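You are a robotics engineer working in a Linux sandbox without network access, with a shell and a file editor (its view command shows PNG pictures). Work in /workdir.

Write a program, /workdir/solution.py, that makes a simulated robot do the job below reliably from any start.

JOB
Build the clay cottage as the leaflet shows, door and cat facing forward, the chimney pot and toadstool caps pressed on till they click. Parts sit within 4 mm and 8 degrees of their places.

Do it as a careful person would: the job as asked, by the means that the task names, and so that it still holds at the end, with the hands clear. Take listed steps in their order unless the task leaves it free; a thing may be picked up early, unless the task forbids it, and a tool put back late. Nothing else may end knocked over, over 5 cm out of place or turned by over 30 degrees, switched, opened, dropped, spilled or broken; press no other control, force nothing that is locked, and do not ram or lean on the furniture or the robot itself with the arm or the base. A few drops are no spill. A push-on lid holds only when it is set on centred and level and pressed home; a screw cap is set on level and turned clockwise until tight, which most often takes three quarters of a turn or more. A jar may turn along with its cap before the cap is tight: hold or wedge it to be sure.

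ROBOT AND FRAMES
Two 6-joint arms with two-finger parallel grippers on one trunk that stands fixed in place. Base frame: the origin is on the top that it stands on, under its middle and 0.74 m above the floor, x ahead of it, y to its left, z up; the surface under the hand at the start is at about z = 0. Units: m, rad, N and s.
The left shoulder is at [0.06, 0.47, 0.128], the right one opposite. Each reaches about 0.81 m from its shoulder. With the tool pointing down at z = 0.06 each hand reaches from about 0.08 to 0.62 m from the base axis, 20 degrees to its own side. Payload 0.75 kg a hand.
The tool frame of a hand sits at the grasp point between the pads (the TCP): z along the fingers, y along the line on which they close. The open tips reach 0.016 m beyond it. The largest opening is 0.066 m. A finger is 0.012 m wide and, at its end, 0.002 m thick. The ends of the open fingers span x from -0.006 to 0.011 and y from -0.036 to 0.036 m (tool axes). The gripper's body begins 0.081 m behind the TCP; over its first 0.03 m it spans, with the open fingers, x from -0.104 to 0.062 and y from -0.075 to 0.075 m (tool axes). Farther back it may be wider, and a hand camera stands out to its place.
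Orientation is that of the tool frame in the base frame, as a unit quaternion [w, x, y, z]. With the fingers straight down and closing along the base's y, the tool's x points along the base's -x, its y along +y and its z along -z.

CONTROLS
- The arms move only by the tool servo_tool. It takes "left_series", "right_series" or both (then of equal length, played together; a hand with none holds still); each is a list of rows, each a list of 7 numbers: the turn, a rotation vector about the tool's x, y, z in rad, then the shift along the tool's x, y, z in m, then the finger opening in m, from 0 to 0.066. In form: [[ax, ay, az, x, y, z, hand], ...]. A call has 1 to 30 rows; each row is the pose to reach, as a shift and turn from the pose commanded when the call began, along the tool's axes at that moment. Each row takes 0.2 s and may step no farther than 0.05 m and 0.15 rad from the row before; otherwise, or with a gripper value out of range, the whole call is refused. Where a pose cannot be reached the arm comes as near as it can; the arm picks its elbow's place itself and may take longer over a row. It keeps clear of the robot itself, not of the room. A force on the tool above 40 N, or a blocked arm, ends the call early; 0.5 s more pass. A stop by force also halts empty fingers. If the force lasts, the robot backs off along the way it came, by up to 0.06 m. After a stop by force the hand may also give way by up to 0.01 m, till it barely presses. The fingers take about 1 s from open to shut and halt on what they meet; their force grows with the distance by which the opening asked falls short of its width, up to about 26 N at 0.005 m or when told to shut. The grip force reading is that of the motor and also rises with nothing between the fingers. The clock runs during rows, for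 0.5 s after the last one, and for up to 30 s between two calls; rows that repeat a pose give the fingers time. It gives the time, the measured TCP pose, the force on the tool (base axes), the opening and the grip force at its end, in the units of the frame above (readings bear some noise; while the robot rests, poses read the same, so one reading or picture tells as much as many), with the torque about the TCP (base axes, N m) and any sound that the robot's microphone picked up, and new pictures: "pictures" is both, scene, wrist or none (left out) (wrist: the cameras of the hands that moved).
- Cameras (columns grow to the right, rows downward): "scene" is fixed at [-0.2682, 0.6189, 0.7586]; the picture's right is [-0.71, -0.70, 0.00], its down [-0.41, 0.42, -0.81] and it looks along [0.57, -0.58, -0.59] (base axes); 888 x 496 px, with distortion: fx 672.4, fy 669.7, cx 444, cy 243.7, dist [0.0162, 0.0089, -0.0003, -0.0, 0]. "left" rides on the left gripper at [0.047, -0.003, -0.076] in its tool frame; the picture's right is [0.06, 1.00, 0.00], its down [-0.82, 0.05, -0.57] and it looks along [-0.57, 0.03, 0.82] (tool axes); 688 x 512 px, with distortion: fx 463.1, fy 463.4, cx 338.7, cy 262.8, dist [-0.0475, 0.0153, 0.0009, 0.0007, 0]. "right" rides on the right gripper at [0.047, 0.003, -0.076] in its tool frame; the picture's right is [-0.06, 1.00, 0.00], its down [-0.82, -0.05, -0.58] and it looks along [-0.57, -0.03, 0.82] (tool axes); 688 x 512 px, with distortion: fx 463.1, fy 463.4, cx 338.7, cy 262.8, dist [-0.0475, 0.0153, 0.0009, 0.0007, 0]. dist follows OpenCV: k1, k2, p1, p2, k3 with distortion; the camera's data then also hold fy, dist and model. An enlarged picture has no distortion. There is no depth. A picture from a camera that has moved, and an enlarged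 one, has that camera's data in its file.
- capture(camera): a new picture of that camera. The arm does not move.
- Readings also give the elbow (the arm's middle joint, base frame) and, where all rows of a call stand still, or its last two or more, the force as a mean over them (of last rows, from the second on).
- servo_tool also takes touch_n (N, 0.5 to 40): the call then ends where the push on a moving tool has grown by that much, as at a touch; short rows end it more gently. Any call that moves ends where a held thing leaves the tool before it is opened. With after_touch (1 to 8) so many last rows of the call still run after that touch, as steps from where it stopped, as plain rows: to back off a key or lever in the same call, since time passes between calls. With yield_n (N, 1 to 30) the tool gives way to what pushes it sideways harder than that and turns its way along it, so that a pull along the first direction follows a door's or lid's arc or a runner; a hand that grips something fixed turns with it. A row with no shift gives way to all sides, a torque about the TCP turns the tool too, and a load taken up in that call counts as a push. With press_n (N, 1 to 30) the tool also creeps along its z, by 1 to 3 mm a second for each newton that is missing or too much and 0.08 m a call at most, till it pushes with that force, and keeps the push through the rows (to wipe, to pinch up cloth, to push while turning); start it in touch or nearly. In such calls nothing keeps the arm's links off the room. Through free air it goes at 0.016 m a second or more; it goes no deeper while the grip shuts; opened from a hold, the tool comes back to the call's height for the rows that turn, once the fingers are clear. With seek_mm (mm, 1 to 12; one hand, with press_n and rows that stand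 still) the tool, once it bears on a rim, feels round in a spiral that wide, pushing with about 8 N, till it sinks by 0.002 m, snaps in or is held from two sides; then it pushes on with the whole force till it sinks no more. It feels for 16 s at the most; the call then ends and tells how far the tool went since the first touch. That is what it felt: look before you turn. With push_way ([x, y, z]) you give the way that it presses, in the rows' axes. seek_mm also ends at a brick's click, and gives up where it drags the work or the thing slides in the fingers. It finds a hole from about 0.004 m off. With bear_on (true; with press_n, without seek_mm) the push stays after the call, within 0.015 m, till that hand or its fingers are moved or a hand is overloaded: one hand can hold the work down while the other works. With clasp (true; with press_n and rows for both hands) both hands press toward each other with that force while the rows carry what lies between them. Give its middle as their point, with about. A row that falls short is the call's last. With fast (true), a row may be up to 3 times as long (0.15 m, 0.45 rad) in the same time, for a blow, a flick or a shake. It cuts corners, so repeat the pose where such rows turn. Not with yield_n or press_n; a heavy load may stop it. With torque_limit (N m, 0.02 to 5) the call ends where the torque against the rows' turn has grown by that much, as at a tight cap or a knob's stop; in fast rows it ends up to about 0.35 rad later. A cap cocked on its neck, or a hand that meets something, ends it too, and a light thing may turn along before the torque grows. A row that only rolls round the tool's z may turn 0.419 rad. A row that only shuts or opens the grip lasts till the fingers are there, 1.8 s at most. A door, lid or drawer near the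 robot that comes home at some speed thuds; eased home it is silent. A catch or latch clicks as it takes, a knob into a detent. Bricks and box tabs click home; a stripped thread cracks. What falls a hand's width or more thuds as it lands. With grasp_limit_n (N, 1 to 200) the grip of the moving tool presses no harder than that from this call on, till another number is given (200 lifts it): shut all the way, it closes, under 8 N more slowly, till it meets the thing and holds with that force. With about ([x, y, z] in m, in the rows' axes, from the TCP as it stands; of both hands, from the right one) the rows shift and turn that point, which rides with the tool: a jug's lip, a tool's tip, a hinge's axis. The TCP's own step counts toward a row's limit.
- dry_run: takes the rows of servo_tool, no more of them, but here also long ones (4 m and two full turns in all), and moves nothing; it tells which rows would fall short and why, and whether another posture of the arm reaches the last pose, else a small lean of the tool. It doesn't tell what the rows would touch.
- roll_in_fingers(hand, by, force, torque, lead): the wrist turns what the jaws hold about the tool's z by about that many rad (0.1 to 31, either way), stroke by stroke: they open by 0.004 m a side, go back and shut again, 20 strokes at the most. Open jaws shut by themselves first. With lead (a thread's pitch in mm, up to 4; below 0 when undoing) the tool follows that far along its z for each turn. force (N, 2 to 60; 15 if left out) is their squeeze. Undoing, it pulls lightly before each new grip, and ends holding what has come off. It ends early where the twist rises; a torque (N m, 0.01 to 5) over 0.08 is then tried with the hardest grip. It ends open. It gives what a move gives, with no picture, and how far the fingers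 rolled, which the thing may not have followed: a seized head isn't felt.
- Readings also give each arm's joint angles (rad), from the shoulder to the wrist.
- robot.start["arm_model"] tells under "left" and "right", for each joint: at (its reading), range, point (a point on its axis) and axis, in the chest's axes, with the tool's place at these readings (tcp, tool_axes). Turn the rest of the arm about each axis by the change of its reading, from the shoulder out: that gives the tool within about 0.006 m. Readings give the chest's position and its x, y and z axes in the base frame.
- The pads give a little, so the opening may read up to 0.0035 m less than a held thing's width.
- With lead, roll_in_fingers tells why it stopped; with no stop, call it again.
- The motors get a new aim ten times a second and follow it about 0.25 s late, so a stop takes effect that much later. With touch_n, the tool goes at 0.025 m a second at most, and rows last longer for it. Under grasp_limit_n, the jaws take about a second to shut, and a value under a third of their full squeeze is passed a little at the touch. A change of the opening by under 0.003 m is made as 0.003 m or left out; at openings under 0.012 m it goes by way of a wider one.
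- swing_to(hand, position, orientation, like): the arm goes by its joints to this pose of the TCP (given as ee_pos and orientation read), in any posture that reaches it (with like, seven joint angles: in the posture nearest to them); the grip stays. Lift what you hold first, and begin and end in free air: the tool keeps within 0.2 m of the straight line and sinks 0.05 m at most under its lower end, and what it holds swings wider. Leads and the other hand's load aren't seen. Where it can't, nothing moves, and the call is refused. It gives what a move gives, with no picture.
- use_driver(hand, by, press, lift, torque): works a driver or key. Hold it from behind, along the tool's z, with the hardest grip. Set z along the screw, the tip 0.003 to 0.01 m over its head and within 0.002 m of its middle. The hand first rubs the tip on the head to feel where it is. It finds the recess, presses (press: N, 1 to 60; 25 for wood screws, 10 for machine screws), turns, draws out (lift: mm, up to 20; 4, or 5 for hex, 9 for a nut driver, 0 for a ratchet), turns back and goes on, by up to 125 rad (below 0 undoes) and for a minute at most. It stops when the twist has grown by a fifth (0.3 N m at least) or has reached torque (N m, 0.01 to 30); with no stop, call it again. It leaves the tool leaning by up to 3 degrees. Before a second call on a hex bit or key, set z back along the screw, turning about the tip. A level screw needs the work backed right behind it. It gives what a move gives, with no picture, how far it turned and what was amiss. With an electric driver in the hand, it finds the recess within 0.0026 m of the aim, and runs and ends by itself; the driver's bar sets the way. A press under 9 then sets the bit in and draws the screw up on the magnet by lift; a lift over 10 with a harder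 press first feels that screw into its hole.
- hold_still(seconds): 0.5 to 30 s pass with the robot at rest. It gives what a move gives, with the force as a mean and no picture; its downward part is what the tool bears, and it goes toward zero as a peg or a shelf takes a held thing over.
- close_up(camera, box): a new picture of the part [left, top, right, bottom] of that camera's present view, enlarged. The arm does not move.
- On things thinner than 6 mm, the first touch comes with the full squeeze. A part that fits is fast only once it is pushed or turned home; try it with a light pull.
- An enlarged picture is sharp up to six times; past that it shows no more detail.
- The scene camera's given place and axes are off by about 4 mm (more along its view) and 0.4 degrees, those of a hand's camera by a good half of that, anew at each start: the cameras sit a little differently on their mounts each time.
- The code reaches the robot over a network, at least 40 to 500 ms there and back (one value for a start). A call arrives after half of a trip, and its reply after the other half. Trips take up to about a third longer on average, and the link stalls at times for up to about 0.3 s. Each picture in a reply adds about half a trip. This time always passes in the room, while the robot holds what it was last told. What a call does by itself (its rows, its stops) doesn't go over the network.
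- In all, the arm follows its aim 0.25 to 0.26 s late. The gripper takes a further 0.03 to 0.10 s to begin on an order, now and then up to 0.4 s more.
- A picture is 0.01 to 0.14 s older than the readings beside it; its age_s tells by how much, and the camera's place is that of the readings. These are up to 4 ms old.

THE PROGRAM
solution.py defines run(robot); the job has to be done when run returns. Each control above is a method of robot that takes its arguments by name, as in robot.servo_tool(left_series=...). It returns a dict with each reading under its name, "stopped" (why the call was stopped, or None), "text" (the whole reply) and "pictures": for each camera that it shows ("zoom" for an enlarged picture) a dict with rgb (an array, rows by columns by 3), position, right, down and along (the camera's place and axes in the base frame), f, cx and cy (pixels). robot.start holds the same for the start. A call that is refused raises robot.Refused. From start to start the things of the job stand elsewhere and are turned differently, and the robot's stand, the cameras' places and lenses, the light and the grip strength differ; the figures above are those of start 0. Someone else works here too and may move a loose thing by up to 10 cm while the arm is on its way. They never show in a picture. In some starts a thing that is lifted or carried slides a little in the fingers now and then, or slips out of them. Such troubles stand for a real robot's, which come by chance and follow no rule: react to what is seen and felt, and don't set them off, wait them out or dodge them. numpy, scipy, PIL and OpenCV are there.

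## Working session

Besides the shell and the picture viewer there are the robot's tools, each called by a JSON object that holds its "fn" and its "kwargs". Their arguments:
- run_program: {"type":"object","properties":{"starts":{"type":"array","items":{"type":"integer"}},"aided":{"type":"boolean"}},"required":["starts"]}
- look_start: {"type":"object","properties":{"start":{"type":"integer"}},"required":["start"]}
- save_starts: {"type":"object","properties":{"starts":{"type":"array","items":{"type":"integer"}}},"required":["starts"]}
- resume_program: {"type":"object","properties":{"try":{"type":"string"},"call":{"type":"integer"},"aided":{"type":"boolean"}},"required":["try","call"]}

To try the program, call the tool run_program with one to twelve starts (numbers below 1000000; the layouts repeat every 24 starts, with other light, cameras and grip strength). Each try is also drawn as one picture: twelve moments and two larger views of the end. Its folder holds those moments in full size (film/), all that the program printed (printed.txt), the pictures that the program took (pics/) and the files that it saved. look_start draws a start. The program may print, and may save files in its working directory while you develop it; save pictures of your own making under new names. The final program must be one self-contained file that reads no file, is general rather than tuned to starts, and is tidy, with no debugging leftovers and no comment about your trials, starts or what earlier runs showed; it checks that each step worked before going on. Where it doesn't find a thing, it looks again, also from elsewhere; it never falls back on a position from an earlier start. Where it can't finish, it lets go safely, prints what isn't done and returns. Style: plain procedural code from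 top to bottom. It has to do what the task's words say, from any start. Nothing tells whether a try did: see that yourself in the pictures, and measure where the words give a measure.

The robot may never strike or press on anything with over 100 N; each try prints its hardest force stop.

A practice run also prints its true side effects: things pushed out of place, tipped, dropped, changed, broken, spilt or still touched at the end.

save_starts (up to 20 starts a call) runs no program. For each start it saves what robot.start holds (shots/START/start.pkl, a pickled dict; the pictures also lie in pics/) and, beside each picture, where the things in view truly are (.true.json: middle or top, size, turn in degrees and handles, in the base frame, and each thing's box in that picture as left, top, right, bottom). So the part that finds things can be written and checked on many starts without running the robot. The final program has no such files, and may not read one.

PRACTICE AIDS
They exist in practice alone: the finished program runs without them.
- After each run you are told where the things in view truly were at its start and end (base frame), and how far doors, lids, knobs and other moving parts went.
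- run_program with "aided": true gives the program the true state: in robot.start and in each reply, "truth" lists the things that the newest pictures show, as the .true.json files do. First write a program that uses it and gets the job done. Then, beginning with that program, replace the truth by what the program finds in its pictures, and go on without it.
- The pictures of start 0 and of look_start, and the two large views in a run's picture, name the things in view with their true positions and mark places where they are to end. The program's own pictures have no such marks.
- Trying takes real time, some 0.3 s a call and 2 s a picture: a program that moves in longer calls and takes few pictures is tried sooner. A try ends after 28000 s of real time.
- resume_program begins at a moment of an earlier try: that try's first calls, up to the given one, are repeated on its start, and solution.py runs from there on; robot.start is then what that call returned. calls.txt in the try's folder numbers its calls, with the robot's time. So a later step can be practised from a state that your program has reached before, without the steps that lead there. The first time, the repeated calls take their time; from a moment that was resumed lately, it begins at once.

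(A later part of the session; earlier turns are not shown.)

```bash
cd /workdir; cat src/1_geometry.py src/2_shapes.py src/3_vision.py
```

```text
"""Builds the clay cottage of the leaflet with two arms and their hand cameras.

The cameras survey the table, which also calibrates the arms. Each part is then looked at, picked up,
lined up over its place by sight, lowered in and checked. Poses are 4 x 4 matrices in metres; the
dimensions of the parts are written in millimetres.
"""
from contextlib import suppress
from itertools import product
from types import SimpleNamespace as Record

import cv2
import numpy as np
from numpy.linalg import inv, norm
from scipy.spatial import ConvexHull
from scipy.spatial.transform import Rotation

MM = 0.001
DEG = np.pi / 180
UP = np.array([0.0, 0.0, 1.0])


class Trouble(Exception):
    """A step did not work out."""


class NoWay(Trouble):
    """A hand cannot get to a pose."""


# ---------------------------------------------------------------- poses

def frame(rotation=np.eye(3), position=(0, 0, 0)):
    pose = np.eye(4)
    pose[:3, :3], pose[:3, 3] = rotation, position
    return pose


def shift(x=0.0, y=0.0, z=0.0):
    return frame(position=(x, y, z))


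def turn(axis, angle):
    i, j = {"x": (1, 2), "y": (2, 0), "z": (0, 1)}[axis]
    pose = np.eye(4)
    pose[i, i] = pose[j, j] = np.cos(angle)
    pose[i, j], pose[j, i] = -np.sin(angle), np.sin(angle)
    return pose


def twist(step):
    """The pose made of a shift and a rotation vector."""
    return frame(Rotation.from_rotvec(step[3:]).as_matrix(), step[:3])


def untwist(pose):
    return np.r_[pose[:3, 3], Rotation.from_matrix(pose[:3, :3]).as_rotvec()]


def adjoint(pose):
    """Carries a small twist from the frame of the pose to the frame that it is given in."""
    matrix = np.zeros((6, 6))
    matrix[:3, :3] = matrix[3:, 3:] = pose[:3, :3]
    matrix[:3, 3:] = np.cross(pose[:3, 3], pose[:3, :3].T).T
    return matrix


def carried(cov, pose):
    return adjoint(pose) @ cov @ adjoint(pose).T


def spread(*sigmas):
    """The covariance of a twist from three deviations in mm and three in degrees."""
    return np.diag(np.r_[np.multiply(sigmas[:3], MM), np.multiply(sigmas[3:], DEG)] ** 2 + 1e-14)


def apply(pose, points):
    return points @ pose[:3, :3].T + pose[:3, 3]


def unit(vectors):
    return vectors / (norm(vectors, axis=-1, keepdims=True) + 1e-12)


def moved(pose, step):
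    return frame(pose[:3, :3], pose[:3, 3] + step)


def between(start, end, part):
    return start @ twist(untwist(inv(start) @ end) * part)


# ---------------------------------------------------------------- arm kinematics

SHOULDER = {"left": np.array([0.06, 0.47, 0.128]), "right": np.array([0.06, -0.47, 0.128])}
JOINT_SIGNS = {"left": np.array([-1, 1, 1, -1, 1, -1]), "right": np.ones(6)}
UPPER_ARM, FOREARM, WRIST_TO_TCP = np.array([0.05955, 0, 0.3]), 0.3, 0.1997
JOINT_LOW = np.array([-3.0, -1.75, 0.30, -2.9, 0.20, -3.04])
JOINT_HIGH = np.array([3.0, 1.20, 3.05, 2.9, 2.15, 3.04])


def links(side, q):
    """The frames at the six joints and, last, of the tool."""
    waist = frame(position=SHOULDER[side]) @ turn("z", q[0])
    shoulder = waist @ turn("y", q[1])
    elbow = shoulder @ shift(*UPPER_ARM) @ turn("y", q[2])
    forearm = elbow @ shift(z=FOREARM) @ turn("z", q[3])
    wrist = forearm @ turn("y", q[4])
    hand = wrist @ turn("z", q[5])
    return waist, shoulder, elbow, forearm, wrist, hand, hand @ shift(z=WRIST_TO_TCP)


def forward(side, q):
    return links(side, q)[-1]


def jacobian(side, q):
    """The tool's shift and turn in base axes for a change of each joint."""
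    *joints, tool = links(side, q)
    axes = np.array([joint[:3, k] for joint, k in zip(joints, (2, 1, 1, 2, 1, 2))])
    levers = tool[:3, 3] - np.array([joint[:3, 3] for joint in joints])
    return np.c_[np.cross(axes, levers), axes].T


def inverse(side, tool):
    """The joint angles for a pose of the tool, with the elbow up; the arm is stretched if it is too far."""
    x, y, z = tool[:3, 3] - tool[:3, 2] * WRIST_TO_TCP - SHOULDER[side]
    upper, kink = norm(UPPER_ARM), np.arctan2(UPPER_ARM[0], UPPER_ARM[2])
    bend = np.arccos(np.clip((x * x + y * y + z * z - upper ** 2 - FOREARM ** 2) / (2 * upper * FOREARM), -1, 1))
    lean = np.arctan2(np.hypot(x, y), z) - np.arctan2(FOREARM * np.sin(bend), upper + FOREARM * np.cos(bend))
    waist = np.arctan2(y, x)
    rest = (turn("z", waist) @ turn("y", lean + bend)).T @ tool
    return np.array([waist, lean - kink, bend + kink, np.arctan2(rest[1, 2], rest[0, 2]),
                     np.arccos(np.clip(rest[2, 2], -1, 1)), np.arctan2(rest[2, 1], -rest[2, 0])])


def joint_room(q):
    return min(np.min(q - JOINT_LOW), np.min(JOINT_HIGH - q))


def pointing(position, heading=0.0, tilt=0.0):
    """A tool that points down, with its camera behind it as seen along the heading, tilted ahead."""
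    return frame(position=position) @ turn("z", heading) @ turn("y", np.pi - tilt)


# ---------------------------------------------------------------- shapes

def ring(x, y, z, radius, radius_y=None, corners=32):
    angles = np.arange(corners) * 2 * np.pi / corners
    return np.c_[x + radius * np.cos(angles), y + (radius_y or radius) * np.sin(angles), np.full(corners, z)]


def rect(x, y, z, length, width):
    return np.array([[x + a * length / 2, y + b * width / 2, z] for a, b in ((-1, -1), (1, -1), (1, 1), (-1, 1))])


def block(x, y, low, high, length, width, bevel=0.0):
    ends = [rect(x, y, z, length - 2 * bevel, width - 2 * bevel) for z in (low, high)]
    return np.vstack(ends + [rect(x, y, z, length - cut, width - 2 * bevel + cut)
                             for z in (low + bevel, high - bevel) for cut in (0, 2 * bevel) if bevel])


def lathe(x, y, profile, corners=32):
    return np.vstack([ring(x, y, z, radius, corners=corners) for radius, z in profile])


def rod(x, y, low, high, radius, bevel=0.8):
    return lathe(x, y, [(radius - bevel, low), (radius, low + bevel), (radius, high - bevel), (radius - bevel, high)])


def egg(x, y, z, a, b, c):
    return np.vstack([ring(x, y, z + c * np.sin(t), a * np.cos(t), b * np.cos(t), 16) for t in np.linspace(-1.4, 1.4, 9)])


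def on_face(points, y):
    """Stands a flat outline up in the plane at y."""
    return np.c_[points[:, 0], np.full(len(points), y), points[:, 1]]


def solid(corners, colour, creases=False):
    """The convex hull of corners given in mm. Its sharp edges show only if it has creases."""
    points = np.asarray(corners, float) * MM
    hull = ConvexHull(points)
    planes = hull.equations
    face, corner = np.divmod(np.arange(3 * len(planes)), 3)
    neighbour = hull.neighbors.ravel()
    bend = np.sum(planes[face, :3] * planes[neighbour, :3], 1)
    edge = (face < neighbour) & (bend < 0.99999)
    centre = (points.min(0) + points.max(0)) / 2
    return Record(points=points, colour=colour, flat=False, centre=centre, radius=norm(points - centre, axis=1).max(),
                  planes=planes[np.unique(planes.round(5), axis=0, return_index=True)[1]],
                  ends=np.c_[hull.simplices[face, (corner + 1) % 3], hull.simplices[face, (corner + 2) % 3]][edge],
                  sides=np.stack([planes[face[edge]], planes[neighbour[edge]]]), sharp=(bend[edge] < 0.6) & creases)


def mark(corners, colour, normal=UP):
    """A patch or the mouth of a hole: it shows in pictures but hides nothing."""
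    patch = solid(np.vstack([corners + np.multiply(normal, lift) for lift in (0.02, 0.04)]), colour)
    patch.flat = True
    return patch


def skin(solids, pitch):
    """Points spread over the surface of the solids, about a pitch apart."""
    points = []
    for body in solids:
        if not body.flat:
            for a, b, c in body.points[ConvexHull(body.points).simplices]:
                steps = int(max(norm(a - b), norm(b - c), norm(c - a)) / pitch) + 1
                i, j = np.triu_indices(steps + 1)
                points.append(a + np.outer(i / steps, b - a) + np.outer((j - i) / steps, c - a))
    points = np.vstack(points)
    points = points[np.argsort(-norm(points - points.mean(0), axis=1))]
    return points[np.unique(np.floor(points / pitch), axis=0, return_index=True)[1]]


def fingers(opening):
    """The two fingertips and, behind them, the fingers' roots, in the tool's frame."""
    def section(side, z, back, front, inner, outer, flare=0):
        return [[x, side * (opening / MM / 2 + y), z] for x, y in ((back, inner), (back, outer), (front, inner + flare), (front, outer))]
    tips = [solid(section(s, 16, -1.2, 8.8, -0.2, 1.5) + section(s, -20, -14.2, 16, 3.4, 17.1), "black") for s in (-1, 1)]
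    roots = [solid(section(s, -20, -14.2, 16, 3.4, 17.1) + section(s, -45, -24, 21, 4, 29), "black") for s in (-1, 1)]
    bosses = [solid(section(s, -46, -24, 27, 3.5, 42) + section(s, -57, -30, 35, 3.5, 42) + section(s, -64, -30, 35, 3.5, 42), "black")
              for s in (-1, 1)]
    return tips + roots + bosses


GRIPPER_BODY = [solid(block(2, 0, -106, -64, 68, 152), "black"), solid(block(-68, 0, -150, -88, 76, 56), "black"),
                solid(block(47, 0, -100, -66, 32, 44), "black"), solid(rod(0, 0, -235, -106, 50), "black")]
PINCH = np.array([3.8, 0, 16]) * MM  # the middle between the very tips of the fingers
PAD_OVERHANG = 1.5 * MM  # how much longer than this the fingers look from the side


# ---------------------------------------------------------------- the kit

def socket(holds, x, y, z, depth, heading=0, mouth=None, tight=0):
    """The place of a part's foot in its holder's frame, how deep it slides in, and how far it must then be pressed."""
    return Record(holds=holds, seat=shift(x * MM, y * MM, z * MM) @ turn("z", heading * DEG), depth=depth * MM, mouth=mouth, tight=tight * MM)


def hole(holds, x, y, heading, size, wall):
    """A socket in a board: round if it has one size, else oblong."""
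    rim = ring(0, 0, 16, size[0] / 2) if len(size) == 1 else rect(0, 0, 16, *size)
    return socket(holds, x, y, 5, 11, heading, mark(apply(shift(x, y) @ turn("z", heading * DEG), rim), "hole in " + wall))


def screwed_board(width, length):
    """A board and the brackets at its ends."""
    return [solid(block(0, 0, 0, 16, width, length), "wood", True)] + [solid(block(0, end * (length / 2 + 11), 0, 2, 24, 22), "steel") for end in (-1, 1)]


def kind(solids, colour, symmetry=1, sockets=(), pitch=3):
    """A type of thing. Its symmetry is the number of headings in which it looks the same; 0 if it is round."""
    points = np.vstack([body.points for body in solids])
    return Record(solids=solids, colour=colour, symmetry=symmetry, sockets=list(sockets), skin=skin(solids, pitch * MM),
                  points=points, centre=(points.min(0) + points.max(0)) / 2, radius=norm(np.ptp(points, axis=0)) / 2)


def variants(sort, round_count=24):
    """The turns about its own axis that leave a part as it was."""
    count = sort.symmetry or round_count
    return [turn("z", 2 * np.pi * k / count) for k in range(count)]


def is_small(sort):
    return sort.radius < 0.06


def make_kinds():
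    panel = solid(block(0, 0, 0, 68, 52, 6, 0.5), "cream")
    windows = [mark(on_face(ring(0, 42.4, 0, 14), 3 * side), "brown", (0, side, 0)) for side in (-1, 1)]
    arch = np.vstack([ring(0, 43, 0, 13), rect(0, 16, 0, 26, 2)])
    door = solid(np.vstack([on_face(arch, -3), on_face(arch, -4.5)]), "blue")
    fence = [solid(block(0, 0, 0, 12.7, 44, 6, 0.5), "white"), solid(block(0, 0, 22.4, 29.2, 40, 3), "white")]
    fence += [solid(block(x, 0, 12, 38, 7.7, 5.3, 0.6), "white") for x in (-18, -6, 6, 18)]
    roof = [solid(np.vstack([block(0, 0, 6.5, 11.6, 104, 104), rect(0, 0, 42.3, 104, 0.5)]), "red"),
            solid(block(0, 0, 38, 55.6, 100, 12, 0.7), "brown"), solid(block(36, 30, 15, 40.4, 20, 20, 0.7), "slate"),
            solid(rod(36, 30, 40, 49.6, 4), "slate"), solid(block(0, 0, 0, 7, 58, 58), "red")]
    cat = [solid(block(0, 0, 0, 13, 22, 18, 0.6), "slate"), solid(egg(0, -2, 41, 9.2, 7.9, 7.9), "orange"),
           solid(egg(0, 0, 24, 10, 8.6, 13), "orange"), solid(lathe(9, 6, [(2, 18), (2, 32)], 10), "orange"),
           solid(egg(0, -6.5, 24, 5.5, 3.2, 7), "white")]
    for side in (-1, 1):
        cat += [solid(lathe(5.6 * side, -2, [(3.2, 46), (0.2, 54)], 10), "orange"), solid(egg(4.15 * side, -9.3, 43, 1.1, 1.1, 1.1), "black"),
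                solid(egg(4.5 * side, -7, 15.5, 2.7, 2.7, 2.5), "white")]
    lawn_holes = [hole("light", -25, 15, 0, [38.8], "green")]
    lawn_holes += [hole("log", -25 + x, 15 + y, 0, [14.8], "green") for x, y in product((-36, 36), repeat=2)]
    lawn_holes += [hole(holds, x, y, heading, [52.8, 6.8], "green") for holds, x, y, heading in
                   (("door", -25, -21, 0), ("wall", -25, 51, 0), ("wall", -61, 15, 90), ("wall", 11, 15, 90))]
    lawn_holes += [hole("stem", x, y, 0, [14.8], "green") for x, y in ((72, 4), (60, 50))]
    lawn_holes += [hole("cat", 68, -50, 0, [22.8, 18.8], "green")]
    lawn_holes += [hole("fence", x, -62, 0, [44.8, 6.8], "green") for x in (-66, 16)]
    rack_holes = [hole(holds, 0, 34.3 * (k - 2.5), 0, [46.5 if holds == "fence" else 54.5, 8.5], "wood")
                  for k, holds in enumerate(("door", "wall", "wall", "wall", "fence", "fence"))]
    stand_holes = [hole("log" if y > -44 else None, x, y, 0, [16.5], "wood") for y in (44, 0, -44) for x in (-24, 24)]
    leaning = turn("y", 0.516)
    return {
        "lawn": kind([solid(block(0, 0, 0, 16, 196, 152), "green", True)], "green", 1, lawn_holes + [socket("roof", -25, 15, 66.5, 6.5)], 5),
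        "rack": kind(screwed_board(80, 201), "wood", 1, rack_holes, 5),
        "stand": kind(screwed_board(88, 128), "wood", 1, stand_holes, 5),
        "leaflet": kind([solid(apply(leaning, block(2, 0, 0, 302, 4, 425)), "white")], "white", pitch=12),
        "light": kind([solid(rod(0, 0, 0, 19, 19), "white"),
                       solid(lathe(0, 0, [(3, 19), (4.7, 26), (0.4, 36)], 12), "yellow")], "white", 0),
        "log": kind([solid(rod(0, 0, 0, 68, 7), "brown")], "brown", 0),
        "wall": kind([panel] + windows, "cream", 2),
        "door": kind([panel, door], "cream"),
        "roof": kind(roof, "red", 1, [socket("pot", 36, 30, 40.4, 4.4, tight=4.6)]),
        "pot": kind([solid(lathe(0, 0, [(8.1, 0), (9, 0.9), (9, 10), (8, 21)]), "orange"),
                     solid(lathe(0, 0, [(8, 20.5), (9.5, 21.6), (9.5, 25.5), (9, 26)]), "orange")], "orange", 0),
        "stem": kind([solid(rod(0, 0, 0, 38, 7), "white"), solid(rod(0, 0, 37, 46, 3.9), "white")], "white", 0,
                     [socket("cap", 0, 0, 38, 4, tight=4)]),
        "cap": kind([solid(lathe(0, 0, [(16, 0), (16, 6), (14.6, 9), (12.7, 12), (9.2, 14.6), (5.2, 16.4), (2, 17.2)]), "red"),
                     mark(ring(0, 0, 0, 4.3), "hole in red", -UP)], "red", 0),
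        "cat": kind(cat, "orange"),
        "fence": kind(fence, "white", 2),
    }


KINDS = make_kinds()


# ---------------------------------------------------------------- fitting shapes to a picture

# For each colour, against that of the table: the middle and the spread of log(red / green) and of
# log(blue / green), and the range of log(brightness).
COLOURS = {
    "green": (-0.68, -0.55, 0.25, 0.25, -1.9, 0.6), "red": (1.05, 0.25, 0.42, 0.2, -2.0, 0.3),
    "orange": (0.68, -0.8, 0.2, 0.32, -1.5, 0.2), "brown": (0.3, -0.15, 0.14, 0.16, -1.9, -0.55),
    "wood": (0.22, -0.24, 0.08, 0.13, -0.9, 0.25), "cream": (0.0, -0.06, 0.05, 0.06, -0.7, 0.6),
    "white": (-0.01, 0.15, 0.06, 0.055, -0.45, 1.0), "slate": (-0.15, 0.17, 0.09, 0.1, -1.2, 0.05),
    "blue": (-0.65, 0.9, 0.35, 0.35, -2.0, 0.0), "yellow": (0.08, -0.35, 0.08, 0.18, -0.2, 0.6),
    "black": (0.0, 0.17, 0.3, 0.3, -4.0, -0.75), "steel": (-0.02, 0.18, 0.07, 0.09, -0.9, 1.2),
}


def tone(view, rgb):
    """Redness, blueness and brightness against the table's, and how near the colour is to being overexposed."""
    level = np.log((rgb + 6) / (view.table + 6))
    glare = np.clip((rgb.max(-1) - 232) / 18, 0, 1)
    return np.stack([level[..., 0] - level[..., 1], level[..., 2] - level[..., 1], level[..., 1], glare], -1)


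def likeness(tones, colour, shade=0.0):
    red, blue, red_spread, blue_spread, dark, bright = COLOURS[colour]
    off = ((tones[..., 0] - red) / red_spread) ** 2 + ((tones[..., 1] - blue) / blue_spread) ** 2
    off = off / (1 + 3 * tones[..., 3] + 2 * shade) + ((np.clip(tones[..., 2], dark - shade, bright) - tones[..., 2]) / 0.15) ** 2
    return 1 / (1 + (off / 3) ** 2)


def table_colour(rgb, guess):
    """The colour near the guess that fills much of the picture, or the guess if there is none."""
    pixels, colour = cv2.blur(rgb, (5, 5))[::6, ::6].reshape(-1, 3), guess
    for width in (0.12, 0.08, 0.05):
        off = abs(tone(Record(table=colour), pixels))
        alike = (off[:, 0] < width) & (off[:, 1] < width) & (off[:, 2] < 0.5)
        if alike.mean() < 0.08:
            return guess
        colour = np.median(pixels[alike], 0)
    return colour


def project(view, points):
    return points[..., :2] / np.maximum(points[..., 2:], 1e-3) * view.focal + view.centre


def sample(image, pixels, border=cv2.BORDER_REPLICATE):
    places = pixels.reshape(-1, pixels.shape[-2], 2).astype(np.float32)
    return cv2.remap(image, places, None, cv2.INTER_LINEAR, borderMode=border).reshape(pixels.shape[:-1] + image.shape[2:])


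def hidden(eye, points, body, grow=0.0):
    """Which of the points a solid hides from the eye."""
    rays = points - eye
    nearest = np.clip(rays @ (body.centre - eye) / np.sum(rays * rays, 1), 0, 1)
    near = np.flatnonzero(norm(eye + nearest[:, None] * rays - body.centre, axis=1) < body.radius + 2 * abs(grow))
    result = np.zeros(len(points), bool)
    if len(near):
        rate = rays[near] @ body.planes[:, :3].T
        rate[abs(rate) < 1e-12] = 1e-12
        crossing = -(body.planes[:, :3] @ eye + body.planes[:, 3] - grow) / rate
        result[near] = np.where(rate < 0, crossing, 0).max(1) < np.where(rate > 0, crossing, 1).min(1).clip(None, 1)
    return result


def outline(view, seen, solids, others=(), spacing=4.0, whole=False):
    """Points on the edges of a shape that show in the picture, with their outward normals there.

    Seen is the shape's pose in the camera's frame; others are such poses, with solids, of what may hide it.
    """
    eye, rows = inv(seen)[:3, 3], [np.zeros((0, 7))]
    for k, body in enumerate(solids):
        facing = body.sides[..., :3] @ eye + body.sides[..., 3] > 0
        corners, rim = apply(seen, body.points), facing[0] != facing[1]
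        shown = (rim | (facing[0] & body.sharp)) & (corners[body.ends, 2] > 0.01).all(1)
        if not shown.any():
            continue
        pixels, (a, b) = project(view, corners), body.ends[shown].T
        lengths = np.minimum(norm(pixels[b] - pixels[a], axis=1), 4000)
        pitch = spacing / 2.5 if body.colour.startswith("hole in ") else spacing
        marks = np.arange(pitch / 2, lengths.sum(), pitch)
        edge = np.searchsorted(np.cumsum(lengths), marks).clip(0, len(lengths) - 1)
        part, a, b = 1 - (np.cumsum(lengths)[edge] - marks) / lengths[edge], a[edge], b[edge]
        part = part * corners[a, 2] / (part * corners[a, 2] + (1 - part) * corners[b, 2])
        normals = unit(pixels[b] - pixels[a])[:, ::-1] * [1, -1]
        normals *= np.sign(np.sum(normals * (pixels[a] - project(view, apply(seen, body.centre))), 1) + 1e-9)[:, None]
        rows.append(np.c_[body.points[a] + part[:, None] * (body.points[b] - body.points[a]), normals,
                          np.full(len(a), k), rim[shown][edge]])
    rows = np.vstack(rows)
    total = len(rows)
    if total and not whole:
        rows = rows[sample(view.free, project(view, apply(seen, rows[:, :3])), cv2.BORDER_CONSTANT) > 0.99]
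    points, normals, owner = rows[:, :3], rows[:, 3:5], rows[:, 5].astype(int)
    colours = np.array([body.colour for body in solids])[owner]
    shown, inner = np.ones(len(rows), bool), rows[:, 6] == 0
    outward = np.c_[normals, np.zeros(len(rows))] @ seen[:3, :3] * apply(seen, points)[:, 2:] / view.focal
    beyond = eye + 3 * (points + 2.5 * outward - eye)
    for k, body in enumerate(solids):
        if not body.flat and len(solids) > 1:
            shown &= (owner == k) | ~hidden(eye, points, body, -1e-5)
            if (colours == body.colour).any():
                inner |= (owner != k) & (colours == body.colour) & hidden(eye, beyond, body)
    for pose, bodies in others:
        nearer = apply(inv(pose) @ seen, points + unit(eye - points) * 0.003)
        for body in bodies:
            if not body.flat:
                shown &= ~hidden(inv(pose)[:3, 3], nearer, body, 0.001)
    return Record(points=points[shown], normals=normals[shown], outward=outward[shown], colours=colours[shown],
                  inner=inner[shown], share=shown.sum() / max(total, 1))


def profiles(view, seen, line, reach):
    """How well each spot across each point of an outline suits as that edge, and the light there."""
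    pixels = project(view, apply(seen, line.points))
    across = pixels[:, None] + np.arange(-reach - 3, reach + 4)[:, None] * line.normals[:, None]
    along = line.normals[:, None, ::-1] * [1, -1]
    rgb = np.maximum(sum(sample(view.rgb, across + side * along) for side in (-1.3, 0, 1.3)) / 3, 0)
    tones = tone(view, rgb)
    inside, outside = (tones[:, :-6] + tones[:, 1:-5]) / 2, (tones[:, 6:] + tones[:, 5:-1]) / 2
    step = tones[:, 4:-2] - tones[:, 2:-4]
    contrast, fit = np.sqrt(step ** 2 @ [1.5, 1.5, 1, 0]), np.zeros(step.shape[:2])
    for colour in set(line.colours):
        k = line.colours == colour
        if colour.startswith("hole in "):
            darker = np.clip(step[k, :, 2] * 10, 0, 1) * np.clip((outside[k, :, 2] - inside[k, :, 2]) * 6, 0, 1)
            fit[k] = likeness(outside[k], colour.split()[-1]) * darker
        else:
            apart = np.where(line.inner[k, None], 0.6, 1 - 0.7 * likeness(outside[k], colour))
            fit[k] = (0.1 + 0.9 * likeness(inside[k], colour, view.shade)) * apart
    suits = contrast / (contrast + 0.15) * fit * (sample(view.free, across[:, 3:-3], cv2.BORDER_CONSTANT) > 0.99)
    return pixels, suits, (rgb / 255) ** 2.2


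def edges(view, seen, line, reach):
    """The picture's best edge near each point of an outline, to a fraction of a pixel, and how well it suits."""
    pixels, suits, light = profiles(view, seen, line, reach)
    rows = np.arange(len(pixels))[:, None]
    best = (suits * np.exp(-0.5 * (np.arange(-reach, reach + 1) / reach) ** 2)).argmax(1)[:, None]
    window = light[rows, best + np.arange(7)]
    window = window / (window.mean(1, keepdims=True) + 0.005)
    slope = np.sum(np.diff(window, axis=1) * (window[:, 4:6].mean(1) - window[:, 1:3].mean(1))[:, None], 2)
    slope = np.maximum(slope - 0.25 * slope[:, 1:5].max(1, keepdims=True), 0) * [0.3, 1, 1, 1, 1, 0.3] + 1e-9
    offset = best[:, 0] - reach + slope @ np.arange(-2.5, 3) / slope.sum(1)
    return pixels + line.normals * offset[:, None], suits[rows, best][:, 0]


def slopes(view, seen, line):
    """How far each point of an outline moves outward in the picture for a twist of the shape."""
    points = apply(seen, line.points)
    depth = -np.sum(line.normals * points[:, :2], 1) / points[:, 2]
    gradient = (np.c_[line.normals, depth] * view.focal / points[:, 2:]) @ seen[:3, :3]
    return np.c_[gradient, np.cross(line.points, gradient)]


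def rough_fit(view, seen, line, cov):
    """The pose within the covariance that lays the outline on the most edges, by a narrowing random search."""
    random, root = np.random.default_rng(0), np.linalg.cholesky(cov)
    effect = slopes(view, seen, line) @ root
    reach = int(np.clip(3 * np.percentile(norm(effect, axis=1), 80), 4, 45))
    suits = profiles(view, seen, line, reach)[1].astype(np.float32)
    trials = np.vstack([np.zeros(6), random.normal(size=(1500, 6))])
    for blur in np.geomspace(max(reach / 7, 1), 1, 4):
        soft = cv2.GaussianBlur(cv2.dilate(suits, np.ones((1, 2 * int(blur / 2) + 1))), (0, 1), blur)
        soft = np.pad(soft - soft.mean(1, keepdims=True), ((0, 0), (1, 1)))
        columns = np.clip(np.rint(trials @ effect.T) + reach + 1, 0, 2 * reach + 2).astype(int)
        worth = soft[np.arange(len(effect)), columns].mean(1) - 0.002 * np.sum(trials * trials, 1)
        best = trials[np.argsort(-worth)[:40]]
        scatter = inv(np.linalg.cholesky(4 * np.eye(6) + effect.T @ effect / len(effect) / (blur / 2) ** 2))
        trials = np.vstack([best, np.repeat(best, 20, 0) + random.normal(size=(800, 6)) @ scatter])
    return seen @ twist(root @ best[0])


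def track(view, guess, solids, cov, others=(), spacing=4.0):
    """Fits a shape to the picture from a guess of its pose in the camera's frame; None if too little shows."""
    line = outline(view, guess, solids, others, spacing * 1.5)
    if len(line.points) < 8:
        return None
    seen, prior = rough_fit(view, guess, line, cov), inv(cov)
    for reach in (5, 3, 2):
        line = outline(view, seen, solids, others, spacing)
        if len(line.points) < 12:
            return None
        found, suits = edges(view, seen, line, reach)
        for _ in range(4):
            misses = np.sum((found - project(view, apply(seen, line.points))) * line.normals, 1)
            effect, weights = slopes(view, seen, line), 0.3 * spacing * suits / (1 + (misses / (0.3 * reach)) ** 2)
            info, away = effect.T @ (effect * weights[:, None]), untwist(inv(guess) @ seen)
            pull = effect.T @ (weights * misses)
            step = np.linalg.solve(info + prior, pull - prior @ away)
            seen = seen @ twist(step)
    return Record(seen=seen, info=info, pull=pull - info @ step, cov=inv(info + prior), share=line.share, count=len(misses),
                  score=float(np.mean(suits * (abs(misses) < 1.2))), stray=float(np.sqrt(away @ prior @ away)))


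def colour_match(view, seen, solids):
    """How well the solids of a shape show their own colours in the picture; a small one counts as much as a large one."""
    eye, matches = inv(seen)[:3, 3], []
    for body in solids:
        points = body.centre + 0.6 * (body.points - body.centre)
        for other in solids:
            points = points if other is body or other.flat else points[~hidden(eye, points, other)]
        if len(points) > 3 and body.colour in COLOURS:
            matches.append(likeness(tone(view, sample(view.rgb, project(view, apply(seen, points)))), body.colour, 0.4).mean())
    return np.mean(matches) if matches else 0.0
```

```bash
cd /workdir; cat src/4_arms.py; sed -n 1,260p src/5_world.py
```

```text
# ---------------------------------------------------------------- the arms

WIDE_OPEN = 0.066
STIFFNESS = np.array([265, 265, 223, 100, 100, 100])  # N m / rad


def rotation_of(quaternion):
    return Rotation.from_quat(np.roll(quaternion, -1)).as_matrix()


def camera_of(picture):
    axes = np.array([picture["right"], picture["down"], picture["along"]]).T
    return frame(Rotation.from_matrix(axes).as_matrix(), picture["position"])


def new_arm(side, start):
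    """An arm holds things like a board does, so it too has a holder and a pose in that holder's frame."""
    tool = frame(rotation_of(start[side + "_orientation"]), start[side + "_ee_pos"])
    picture = start["pictures"][side]
    rgb = picture["rgb"].astype(np.float32)
    grey = np.median(rgb[:150, :, 1]) * np.array([0.95, 1, 0.86])
    mount = inv(tool) @ camera_of(picture)
    return Record(name="hand", side=side, holder=None, local=tool, q=None, offsets=np.zeros(6), mount=mount, aim=None,
                  trim=np.zeros(6), opening=WIDE_OPEN, asked=WIDE_OPEN, table=table_colour(rgb, grey), load=None, parked=True, failures=[])


def note(bench, reply):
    """Takes in the readings of a reply. The tool's position refines the coarser joint angles."""
    bench.clicks += any(word in str(reply.get("heard")) for word in ("snap", "click"))
    for side, arm in bench.arms.items():
        q = np.delete(reply[side + "_joint angles"], 2) * JOINT_SIGNS[side]
        lever = jacobian(side, q)[:3]
        miss = np.array(reply[side + "_ee_pos"]) - forward(side, q)[:3, 3]
        arm.q = q + lever.T @ np.linalg.solve(lever @ lever.T + 0.03 * np.eye(3), miss)
        arm.local, arm.opening = forward(side, arm.q + arm.offsets), reply[side + "_grip_width"]


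def lag(arm, q, way):
    """How far the joints come to rest beyond their aims: they sag with the reach, and trail by their friction."""
    reach = norm(apply(forward(arm.side, q), -0.1 * UP)[:2] - SHOULDER[arm.side][:2])
    return (np.array([0, 50 * reach - 4, 7.3, 0, 0, 0]) - way * np.array([0.7, 24 * reach + 2, 5, 1.5, 1.5, 2.5])) * 1e-3


def arrive(bench, arm, aim, reply):
    """Takes in the reply to a move. After an early stop the motors' aim is known only roughly."""
    note(bench, reply)
    arm.aim = aim
    if reply["stopped"]:
        arm.aim = forward(arm.side, arm.q - lag(arm, arm.q, 0))
        raise Trouble("the " + arm.side + " hand was stopped: " + reply["stopped"])
    return reply


def swing(bench, arm, tool):
    """Goes by the joints to a pose in free air."""
    q = inverse(arm.side, tool) - arm.offsets
    q -= lag(arm, q, np.clip((q - arm.q) / 0.03, -1, 1))
    aim = forward(arm.side, q)
    arm.trim = 0.7 * arm.trim
    arrive(bench, arm, aim, bench.robot.swing_to(hand=arm.side, position=aim[:3, 3].tolist(),
                                                 orientation=np.roll(Rotation.from_matrix(aim[:3, :3]).as_quat(), 1).tolist(),
                                                 like=np.insert(q * JOINT_SIGNS[arm.side], 2, 0).tolist()))


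def play(bench, arm, aims, **options):
    """Sends the motors through these aims, one in each row."""
    rows = [np.r_[np.roll(untwist(inv(arm.aim) @ aim), 3), arm.asked].tolist() for aim in aims]
    return arrive(bench, arm, aims[-1], bench.robot.servo_tool(**{arm.side + "_series": rows}, **options))


def glide(bench, arm, goal, stride=0.02, free=True, **options):
    """Moves straight to a pose, leading each joint by its friction. In free air it learns that lead."""
    step = untwist(inv(arm.local) @ goal)
    rows = int(min(max(norm(step[:3]) / stride, norm(step[3:]) / 0.08), 26)) + 1
    path = np.array([inverse(arm.side, between(arm.local, goal, k / rows)) - arm.offsets for k in range(rows + 1)])
    ways = np.clip(np.diff(path, axis=0) * rows / 4e-4, -1, 1)
    aims = [forward(arm.side, q - lag(arm, q, way) + arm.trim) for q, way in zip(path[1:], ways)]
    reply = play(bench, arm, aims + aims[-1:] * 2, **options)
    if free:
        arm.trim = 0.97 * arm.trim + 0.35 * np.clip(path[-1] - arm.q, -0.008, 0.008)
    return reply


def seek(bench, arm):
    """Has the hand feel round for the hole on whose rim its load is about to bear, and then stop pushing."""
    note(bench, bench.robot.servo_tool(**{arm.side + "_series": [[0, 0, 0, 0, 0, 0, arm.asked]] * 3},
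                                       press_n=4, seek_mm=4, push_way=(-arm.aim[2, :3]).tolist()))
    swing(bench, arm, arm.local)


def set_fingers(bench, arm, opening, **options):
    arm.asked = float(np.clip(opening, 0, WIDE_OPEN))
    return play(bench, arm, [arm.aim], **options)


def view_of(arm, picture):
    """A picture without distortion, with its camera's pose and the part that the fingers leave free."""
    rgb = picture["rgb"]
    if "dist" in picture:
        lens, plain = [np.array([[picture["f"], 0, picture["cx"]], [0, picture[key], picture["cy"]], [0, 0, 1]]) for key in ("fy", "f")]
        maps = cv2.initUndistortRectifyMap(lens, np.array(picture["dist"], float), None, plain, rgb.shape[1::-1], cv2.CV_32FC1)
        rgb = cv2.remap(rgb, *maps, cv2.INTER_CUBIC, borderMode=cv2.BORDER_REPLICATE)
    rgb = rgb.astype(np.float32)
    view = Record(arm=arm, q=arm.q, pose=arm.local @ arm.mount, rgb=rgb, table=table_colour(rgb, arm.table), maps={}, shade=0.0,
                  focal=picture["f"], centre=np.array([picture["cx"], picture["cy"]]), free=np.ones(rgb.shape[:2], np.float32))
    view.free = uncovered(view, [(inv(arm.mount), fingers(arm.opening))], 3)
    return view


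def uncovered(view, shapes, margin):
    """The free part of a picture without these shapes, given by their poses in the camera's frame."""
    free = view.free.copy()
    for seen, solids in shapes:
        for body in solids:
            points = apply(seen, body.points)
            if points[:, 2].min() > 0.003:
                hull = cv2.convexHull(project(view, points).clip(-3e4, 3e4).astype(np.int32))
                cv2.fillConvexPoly(free, hull, 0)
                cv2.polylines(free, [hull], True, 0, 2 * margin + 1)
    return free


def snap(bench, arm):
    return view_of(arm, play(bench, arm, [arm.aim], pictures="wrist")["pictures"][arm.side])


def enlarge(bench, view, point, times):
    """A closer picture of a point of the present view."""
    size = np.array(view.rgb.shape[1::-1])
    corner = np.clip(project(view, apply(inv(view.pose), point)) - size / times / 2, 0, size - size / times)
    reply = bench.robot.close_up(camera=view.arm.side, box=np.r_[corner, corner + size / times].astype(int).tolist())
    return Record(**{**vars(view_of(view.arm, reply["pictures"]["zoom"])), "table": view.table})


# ---------------------------------------------------------------- the things on the table

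WORK_AREA = np.array([[-0.12, -0.62], [0.66, 0.42]])
CAMERA_SCATTER = spread(0.5, 0.5, 0.5, 0.15, 0.15, 0.15)  # of a calibrated camera from one pose to the next
SEATED = spread(1, 1, 1, 1.5, 1.5, 1.5)  # of a part about a roomy seat
SNUG = spread(0.4, 0.4, 0.3, 0.6, 0.6, 0.6)  # of a part about its seat in the cottage
STEADY = (0.35, 0.15, 0.35, 0.3, 0.4, 0.3)  # the deviations of a part that has not moved in the fingers
GOOD_FIT = 0.27
STORES = ("rack", "stand")


def pose_of(thing):
    return thing.local if thing.holder is None else pose_of(thing.holder) @ thing.local


def middle_of(thing):
    return apply(pose_of(thing), thing.kind.centre)


def the(bench, name):
    return next(thing for thing in bench.things if thing.name == name)


def base_of(thing):
    """The thing on the table that carries this one."""
    return thing if thing.holder is None else base_of(thing.holder)


def family(bench, thing):
    """A thing and all that it holds."""
    return [thing] + [member for part in bench.things if part.holder is thing for member in family(bench, part)]


def new_thing(bench, name, local, holder=None, seat=None):
    thing = Record(name=name, kind=KINDS[name], holder=holder, local=local, seat=seat, floor=0.0,
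                   lost=False, known_way_round=False, clicked=False, misfits=[])
    bench.things.append(thing)
    return thing


def is_held(bench, part):
    return any(arm.load is part for arm in bench.arms.values())


def lose(thing):
    """Notes that a thing is not where it was, and has to be looked for."""
    thing.holder, thing.local, thing.seat, thing.lost = None, pose_of(thing), None, True


def empty_sockets(bench, thing):
    filled = [id(part.seat) for part in bench.things if part.holder is thing]
    return [place for place in thing.kind.sockets if id(place) not in filled]


def shape_of(bench, thing):
    """Its solids and the mouths of its empty holes."""
    return thing.kind.solids + [place.mouth for place in empty_sockets(bench, thing) if place.mouth]


def placed(body, pose):
    return Record(**{**vars(body), "points": apply(pose, body.points), "centre": apply(pose, body.centre),
                     "planes": body.planes @ inv(pose), "sides": body.sides @ inv(pose)})


def assembly(bench, thing):
    """The shape of a thing with all that it holds."""
    return shape_of(bench, thing) + [placed(body, part.local) for part in bench.things if part.holder is thing for body in assembly(bench, part)]


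def stocked(name):
    """The solids of a thing as it comes: the rack and the stand are full."""
    solids = list(KINDS[name].solids)
    for place in KINDS[name].sockets:
        parts = KINDS[place.holds].solids if place.holds and name in STORES else []
        solids += [placed(body, place.seat) for body in parts] or ([place.mouth] if place.mouth else [])
    return solids


def in_front(bench, view, *ignored):
    """Poses in the camera's frame and solids of all that might hide a thing."""
    hands = [(inv(view.pose) @ arm.local, fingers(arm.opening) + GRIPPER_BODY) for arm in bench.arms.values()
             if arm is not view.arm and not arm.parked]
    return hands + [(inv(view.pose) @ pose_of(thing), thing.kind.solids) for thing in bench.things
                    if not thing.lost and not any(thing is other for other in ignored)]


def colour_map(view, colour):
    if "tones" not in view.maps:
        view.maps["tones"] = tone(view, cv2.GaussianBlur(view.rgb, (0, 0), 1.0).clip(0))
    if colour not in view.maps:
        view.maps[colour] = likeness(view.maps["tones"], colour).astype(np.float32)
    return view.maps[colour]


def patches(view, free, name):
    """Places on the table under the patches that have the colour and about the size of such a thing."""
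    sort = KINDS[name]
    mask = cv2.morphologyEx(((colour_map(view, sort.colour) > 0.5) * free).astype(np.uint8), cv2.MORPH_OPEN, np.ones((3, 3)))
    _, _, stats, centres = cv2.connectedComponentsWithStats(cv2.morphologyEx(mask, cv2.MORPH_CLOSE, np.ones((5, 5))))
    sizes, places = np.sort(np.ptp(sort.points, axis=0)), []
    for area, centre in zip(stats[1:, cv2.CC_STAT_AREA], centres[1:]):
        ray = view.pose[:3, :3] @ np.r_[(centre - view.centre) / view.focal, 1]
        depth = (sort.centre[2] - view.pose[2, 3]) / min(ray[2], -1e-3)
        place, area = view.pose[:3, 3] + ray * depth, area * (depth / view.focal) ** 2
        least = 0.04 * sizes[1] * sizes[2] if sort.radius > 0.06 else 0.3 * sizes[0] * sizes[1]
        if least < area < 2 * sizes[1] * sizes[2] and np.all((place[:2] > WORK_AREA[0]) & (place[:2] < WORK_AREA[1])):
            places.append((area, place[:2]))
    return [place for _, place in sorted(places, key=lambda item: -item[0])[:6]]


def slide(view, free, solids, pose, reach, pitch):
    """Slides a shape over the table to where its colours lie inside its outline and not outside."""
    seen, steps = inv(view.pose) @ pose, np.arange(-reach, reach + pitch / 2, pitch)
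    scale = view.focal / max(apply(seen, solids[0].centre)[2], 0.05)
    line = outline(view, seen, solids, spacing=max(5.0, solids[0].radius * scale / 12), whole=True)
    grid = np.array([(x, y, 0) for x in steps for y in steps])
    offsets, worth = (grid @ view.pose[:3, :3]).astype(np.float32), np.zeros(len(grid))
    for colour in set(line.colours) & set(COLOURS) - {"cream"}:
        k = (line.colours == colour) & ~line.inner
        if k.any():
            image = np.dstack([colour_map(view, colour), free])
            inside, outside = [sample(image, project(view, offsets[:, None] + apply(seen, points).astype(np.float32)), cv2.BORDER_CONSTANT)
                               for points in (line.points[k] + side * max(2.0, 0.8 * pitch * scale) * line.outward[k] for side in (-1, 1))]
            worth += np.sum((inside[..., 0] - outside[..., 0] - 0.15) * inside[..., 1] * outside[..., 1], 1)
    return worth.max() / max(len(line.points), 1), moved(pose, grid[worth.argmax()])


def resting_poses(name, fallen):
    """The ways in which a thing may rest on the table, with its middle over the origin."""
    sort = KINDS[name]
    leans = [turn("y", np.pi / 2)] if name == "pot" and not fallen else [np.eye(4)]
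    if fallen:
        leans += [turn("y", np.pi / 2)] if sort.symmetry == 0 else [turn("x", np.pi / 2), turn("x", -np.pi / 2)]
    poses = []
    for lean in leans:
        middle = apply(lean, sort.centre)
        rest = moved(lean, -np.r_[middle[:2], apply(lean, sort.points)[:, 2].min()])
        headings = 1 if sort.symmetry == 0 and lean[2, 2] ** 2 > 0.5 else 36 if sort.radius > 0.06 else 18
        poses += [turn("z", 2 * np.pi * k / headings) @ rest for k in (range(-2, 3) if name == "leaflet" else range(headings))]
    return poses


def doubt(view, pose, sliding, turning, camera=CAMERA_SCATTER):
    """The covariance of a pose as seen, for a thing that may be so many mm and degrees off on the table."""
    upright = frame(pose[:3, :3].T) @ shift()
    return carried(spread(sliding, sliding, 0.6, 0.3, 0.3, turning), upright) + carried(camera, inv(pose) @ view.pose)


def search(bench, view, name, solids, fallen=False, camera=CAMERA_SCATTER):
    """All that looks like such a thing in a picture, apart from the things already known."""
    sort, others = KINDS[name], in_front(bench, view)
    free, found = uncovered(view, others, 3), []
    for place in patches(view, free, name):
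        reach = sort.radius * (1 if sort.radius > 0.06 else 0.4)
        rough = [slide(view, free, solids, moved(rest, np.r_[place, 0]), reach, reach / (12 if sort.radius > 0.06 else 4))
                 for rest in resting_poses(name, fallen)]
        tried, fits = [], []
        for worth, pose in sorted(rough, key=lambda item: -item[0]):
            if worth > 0.04 and len(tried) < 4 and all(np.trace(pose[:3, :3].T @ other[:3, :3]) < 2.7 for other in tried):
                tried.append(pose)
                pose = max((slide(view, free, solids, pose @ turn("z", k * 3.3 * DEG), reach / 6, reach / 30) for k in (-1, 0, 1)),
                           key=lambda item: item[0])[1] if sort.radius > 0.06 else pose
                fits.append(track(view, inv(view.pose) @ pose, solids, doubt(view, pose, 2.5, 3 if sort.radius > 0.06 else 8, camera), others))
        fits = [fit for fit in fits if fit and fit.score > GOOD_FIT and fit.share > 0.15]
        found += sorted(fits, key=lambda fit: -fit.score * fit.count ** 0.5)[:1]
    return found


def on_table(pose, sort, floor=0.0):
    """The nearest pose in which the thing rests squarely on the table, or on a top at this height."""
    axis = np.argmax(abs(pose[2, :3]))
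    up = pose[:3, axis] * np.sign(pose[2, axis])
    rotation = Rotation.from_rotvec(np.cross(up, UP)).as_matrix() @ pose[:3, :3]
    if sort.symmetry == 0 and axis < 2:
        rotation = (turn("z", np.arctan2(pose[1, 2], pose[0, 2])) @ turn("y", np.pi / 2))[:3, :3]
    middle = apply(pose, sort.centre) - rotation @ sort.centre
    return frame(rotation, np.r_[middle[:2], floor - (sort.points @ rotation[2]).min()])


def calibrate(bench, sightings):
    """Fits the arms' joint offsets, the cameras' mounts and the things' places to the sightings."""
    things = list({id(seen.thing): seen.thing for seen in sightings}.values())
    column = {id(owner): 12 * k for k, owner in enumerate(bench.arms.values())}
    column.update({id(thing): 24 + 3 * k for k, thing in enumerate(things)})
    for tolerance in (30, 10, 4, 3, 3):
        normal, pull = np.eye(24 + 3 * len(things)), np.zeros(24 + 3 * len(things))
        for arm in bench.arms.values():
            k = column[id(arm)]
            normal[k:k + 6, k:k + 6], pull[k:k + 6] = np.eye(6) / 0.03 ** 2, -arm.offsets / 0.03 ** 2
            normal[k + 6:k + 12, k + 6:k + 12] = inv(arm.mount_cov)
            pull[k + 6:k + 12] = -inv(arm.mount_cov) @ untwist(inv(arm.first_mount) @ arm.mount)
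        for seen in sightings:
            arm, pose = seen.view.arm, seen.thing.local
            tool = forward(arm.side, seen.view.q + arm.offsets)
            expected = inv(tool @ arm.mount) @ pose
            effect = np.c_[-adjoint(inv(pose) @ shift(*tool[:3, 3])) @ jacobian(arm.side, seen.view.q + arm.offsets),
                           -adjoint(inv(expected)), adjoint(frame(pose[:3, :3].T))[:, [0, 1, 5]]]
            keep = inv(np.eye(6) + seen.fit.info @ carried(CAMERA_SCATTER, inv(expected)))
            miss = untwist(inv(seen.fit.seen) @ expected)
            info, force = keep @ seen.fit.info, keep @ (seen.fit.pull - seen.fit.info @ miss)
            seen.misfit = np.sqrt(max(miss @ info @ miss, 0))
            weight = 1 / (1 + (seen.misfit / tolerance) ** 2)
            columns = np.r_[column[id(arm)] + np.arange(12), column[id(seen.thing)] + np.arange(3)]
            normal[np.ix_(columns, columns)] += weight * effect.T @ info @ effect
            pull[columns] += weight * effect.T @ force
        step = np.linalg.solve(normal, pull)
        for arm in bench.arms.values():
            k = column[id(arm)]
            arm.offsets, arm.mount = arm.offsets + step[k:k + 6], arm.mount @ twist(step[k + 6:k + 12])
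            arm.local, arm.cov = forward(arm.side, arm.q + arm.offsets), inv(normal)[k:k + 12, k:k + 12]
        for thing in things:
            x, y, heading = step[column[id(thing)]:][:3]
            thing.local = frame(turn("z", heading)[:3, :3] @ thing.local[:3, :3], thing.local[:3, 3] + [x, y, 0])


def calibrate_mount(arm, view):
    """The fingertips show where the camera really sits on the hand."""
    seen, whole = inv(arm.mount), Record(**{**vars(view), "free": np.ones_like(view.free)})
    whole.free[330:] = 0
    fit = track(whole, seen, fingers(arm.opening)[:2], carried(spread(2.5, 2.5, 3, 0.2, 0.2, 0.2), arm.mount))
    arm.mount_cov = spread(2.5, 2.5, 3, 0.2, 0.2, 0.2)
    if fit and fit.score > GOOD_FIT:
        arm.mount, arm.mount_cov = inv(fit.seen), carried(fit.cov + spread(0.3, 0.2, 0.3, 0, 0, 0), fit.seen)
    arm.first_mount, arm.cov = arm.mount, np.diag(np.r_[np.full(6, 0.025 ** 2), np.diag(arm.mount_cov)])


def camera_doubt(view):
    """Brings a picture's pose up to date with the calibration, and tells how uncertain it still is."""
    arm = view.arm
    tool = forward(arm.side, view.q + arm.offsets)
    view.pose = tool @ arm.mount
    effect = np.c_[adjoint(inv(view.pose) @ shift(*tool[:3, 3])) @ jacobian(arm.side, view.q + arm.offsets), np.eye(6)]
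    return effect @ arm.cov @ effect.T + CAMERA_SCATTER


def take_stock(bench, views, name, count, sightings):
    """Finds so many things of a kind in the pictures, and adds all sightings of them."""
    fits = []
    for view in sorted(views, key=lambda view: -colour_map(view, KINDS[name].colour).sum()):
        fits += [(view, fit) for fit in search(bench, view, name, stocked(name), camera=camera_doubt(view))]
        if count == 1 and any(fit.score > 0.42 and fit.share > 0.5 for _, fit in fits):
            break
    for view, fit in sorted(fits, key=lambda item: -item[1].score * item[1].share ** 0.5):
        pose = on_table(view.pose @ fit.seen, KINDS[name])
        known = [thing for thing in bench.things if thing.name == name]
        if len(known) < count and all(norm(thing.local[:2, 3] - pose[:2, 3]) > 0.03 for thing in known):
            thing = new_thing(bench, name, pose)
            sightings.append(Record(view=view, thing=thing, fit=fit))
            for other in sorted(views, key=lambda other: (other.arm is not view.arm, norm(other.pose[:3, 3] - view.pose[:3, 3])))[1:]:
                calibrate(bench, sightings)
                cov = camera_doubt(other)
                again = track(other, inv(other.pose) @ thing.local, stocked(name), doubt(other, thing.local, 2, 1, cov), in_front(bench, other, thing))
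                if again and again.score > GOOD_FIT and again.share > 0.15:
                    sightings.append(Record(view=other, thing=thing, fit=again))
            for place in thing.kind.sockets if name in STORES else ():
                if place.holds:
                    new_thing(bench, place.holds, place.seat, thing, place)
    for view in views:
        view.maps.pop(KINDS[name].colour, None)
```

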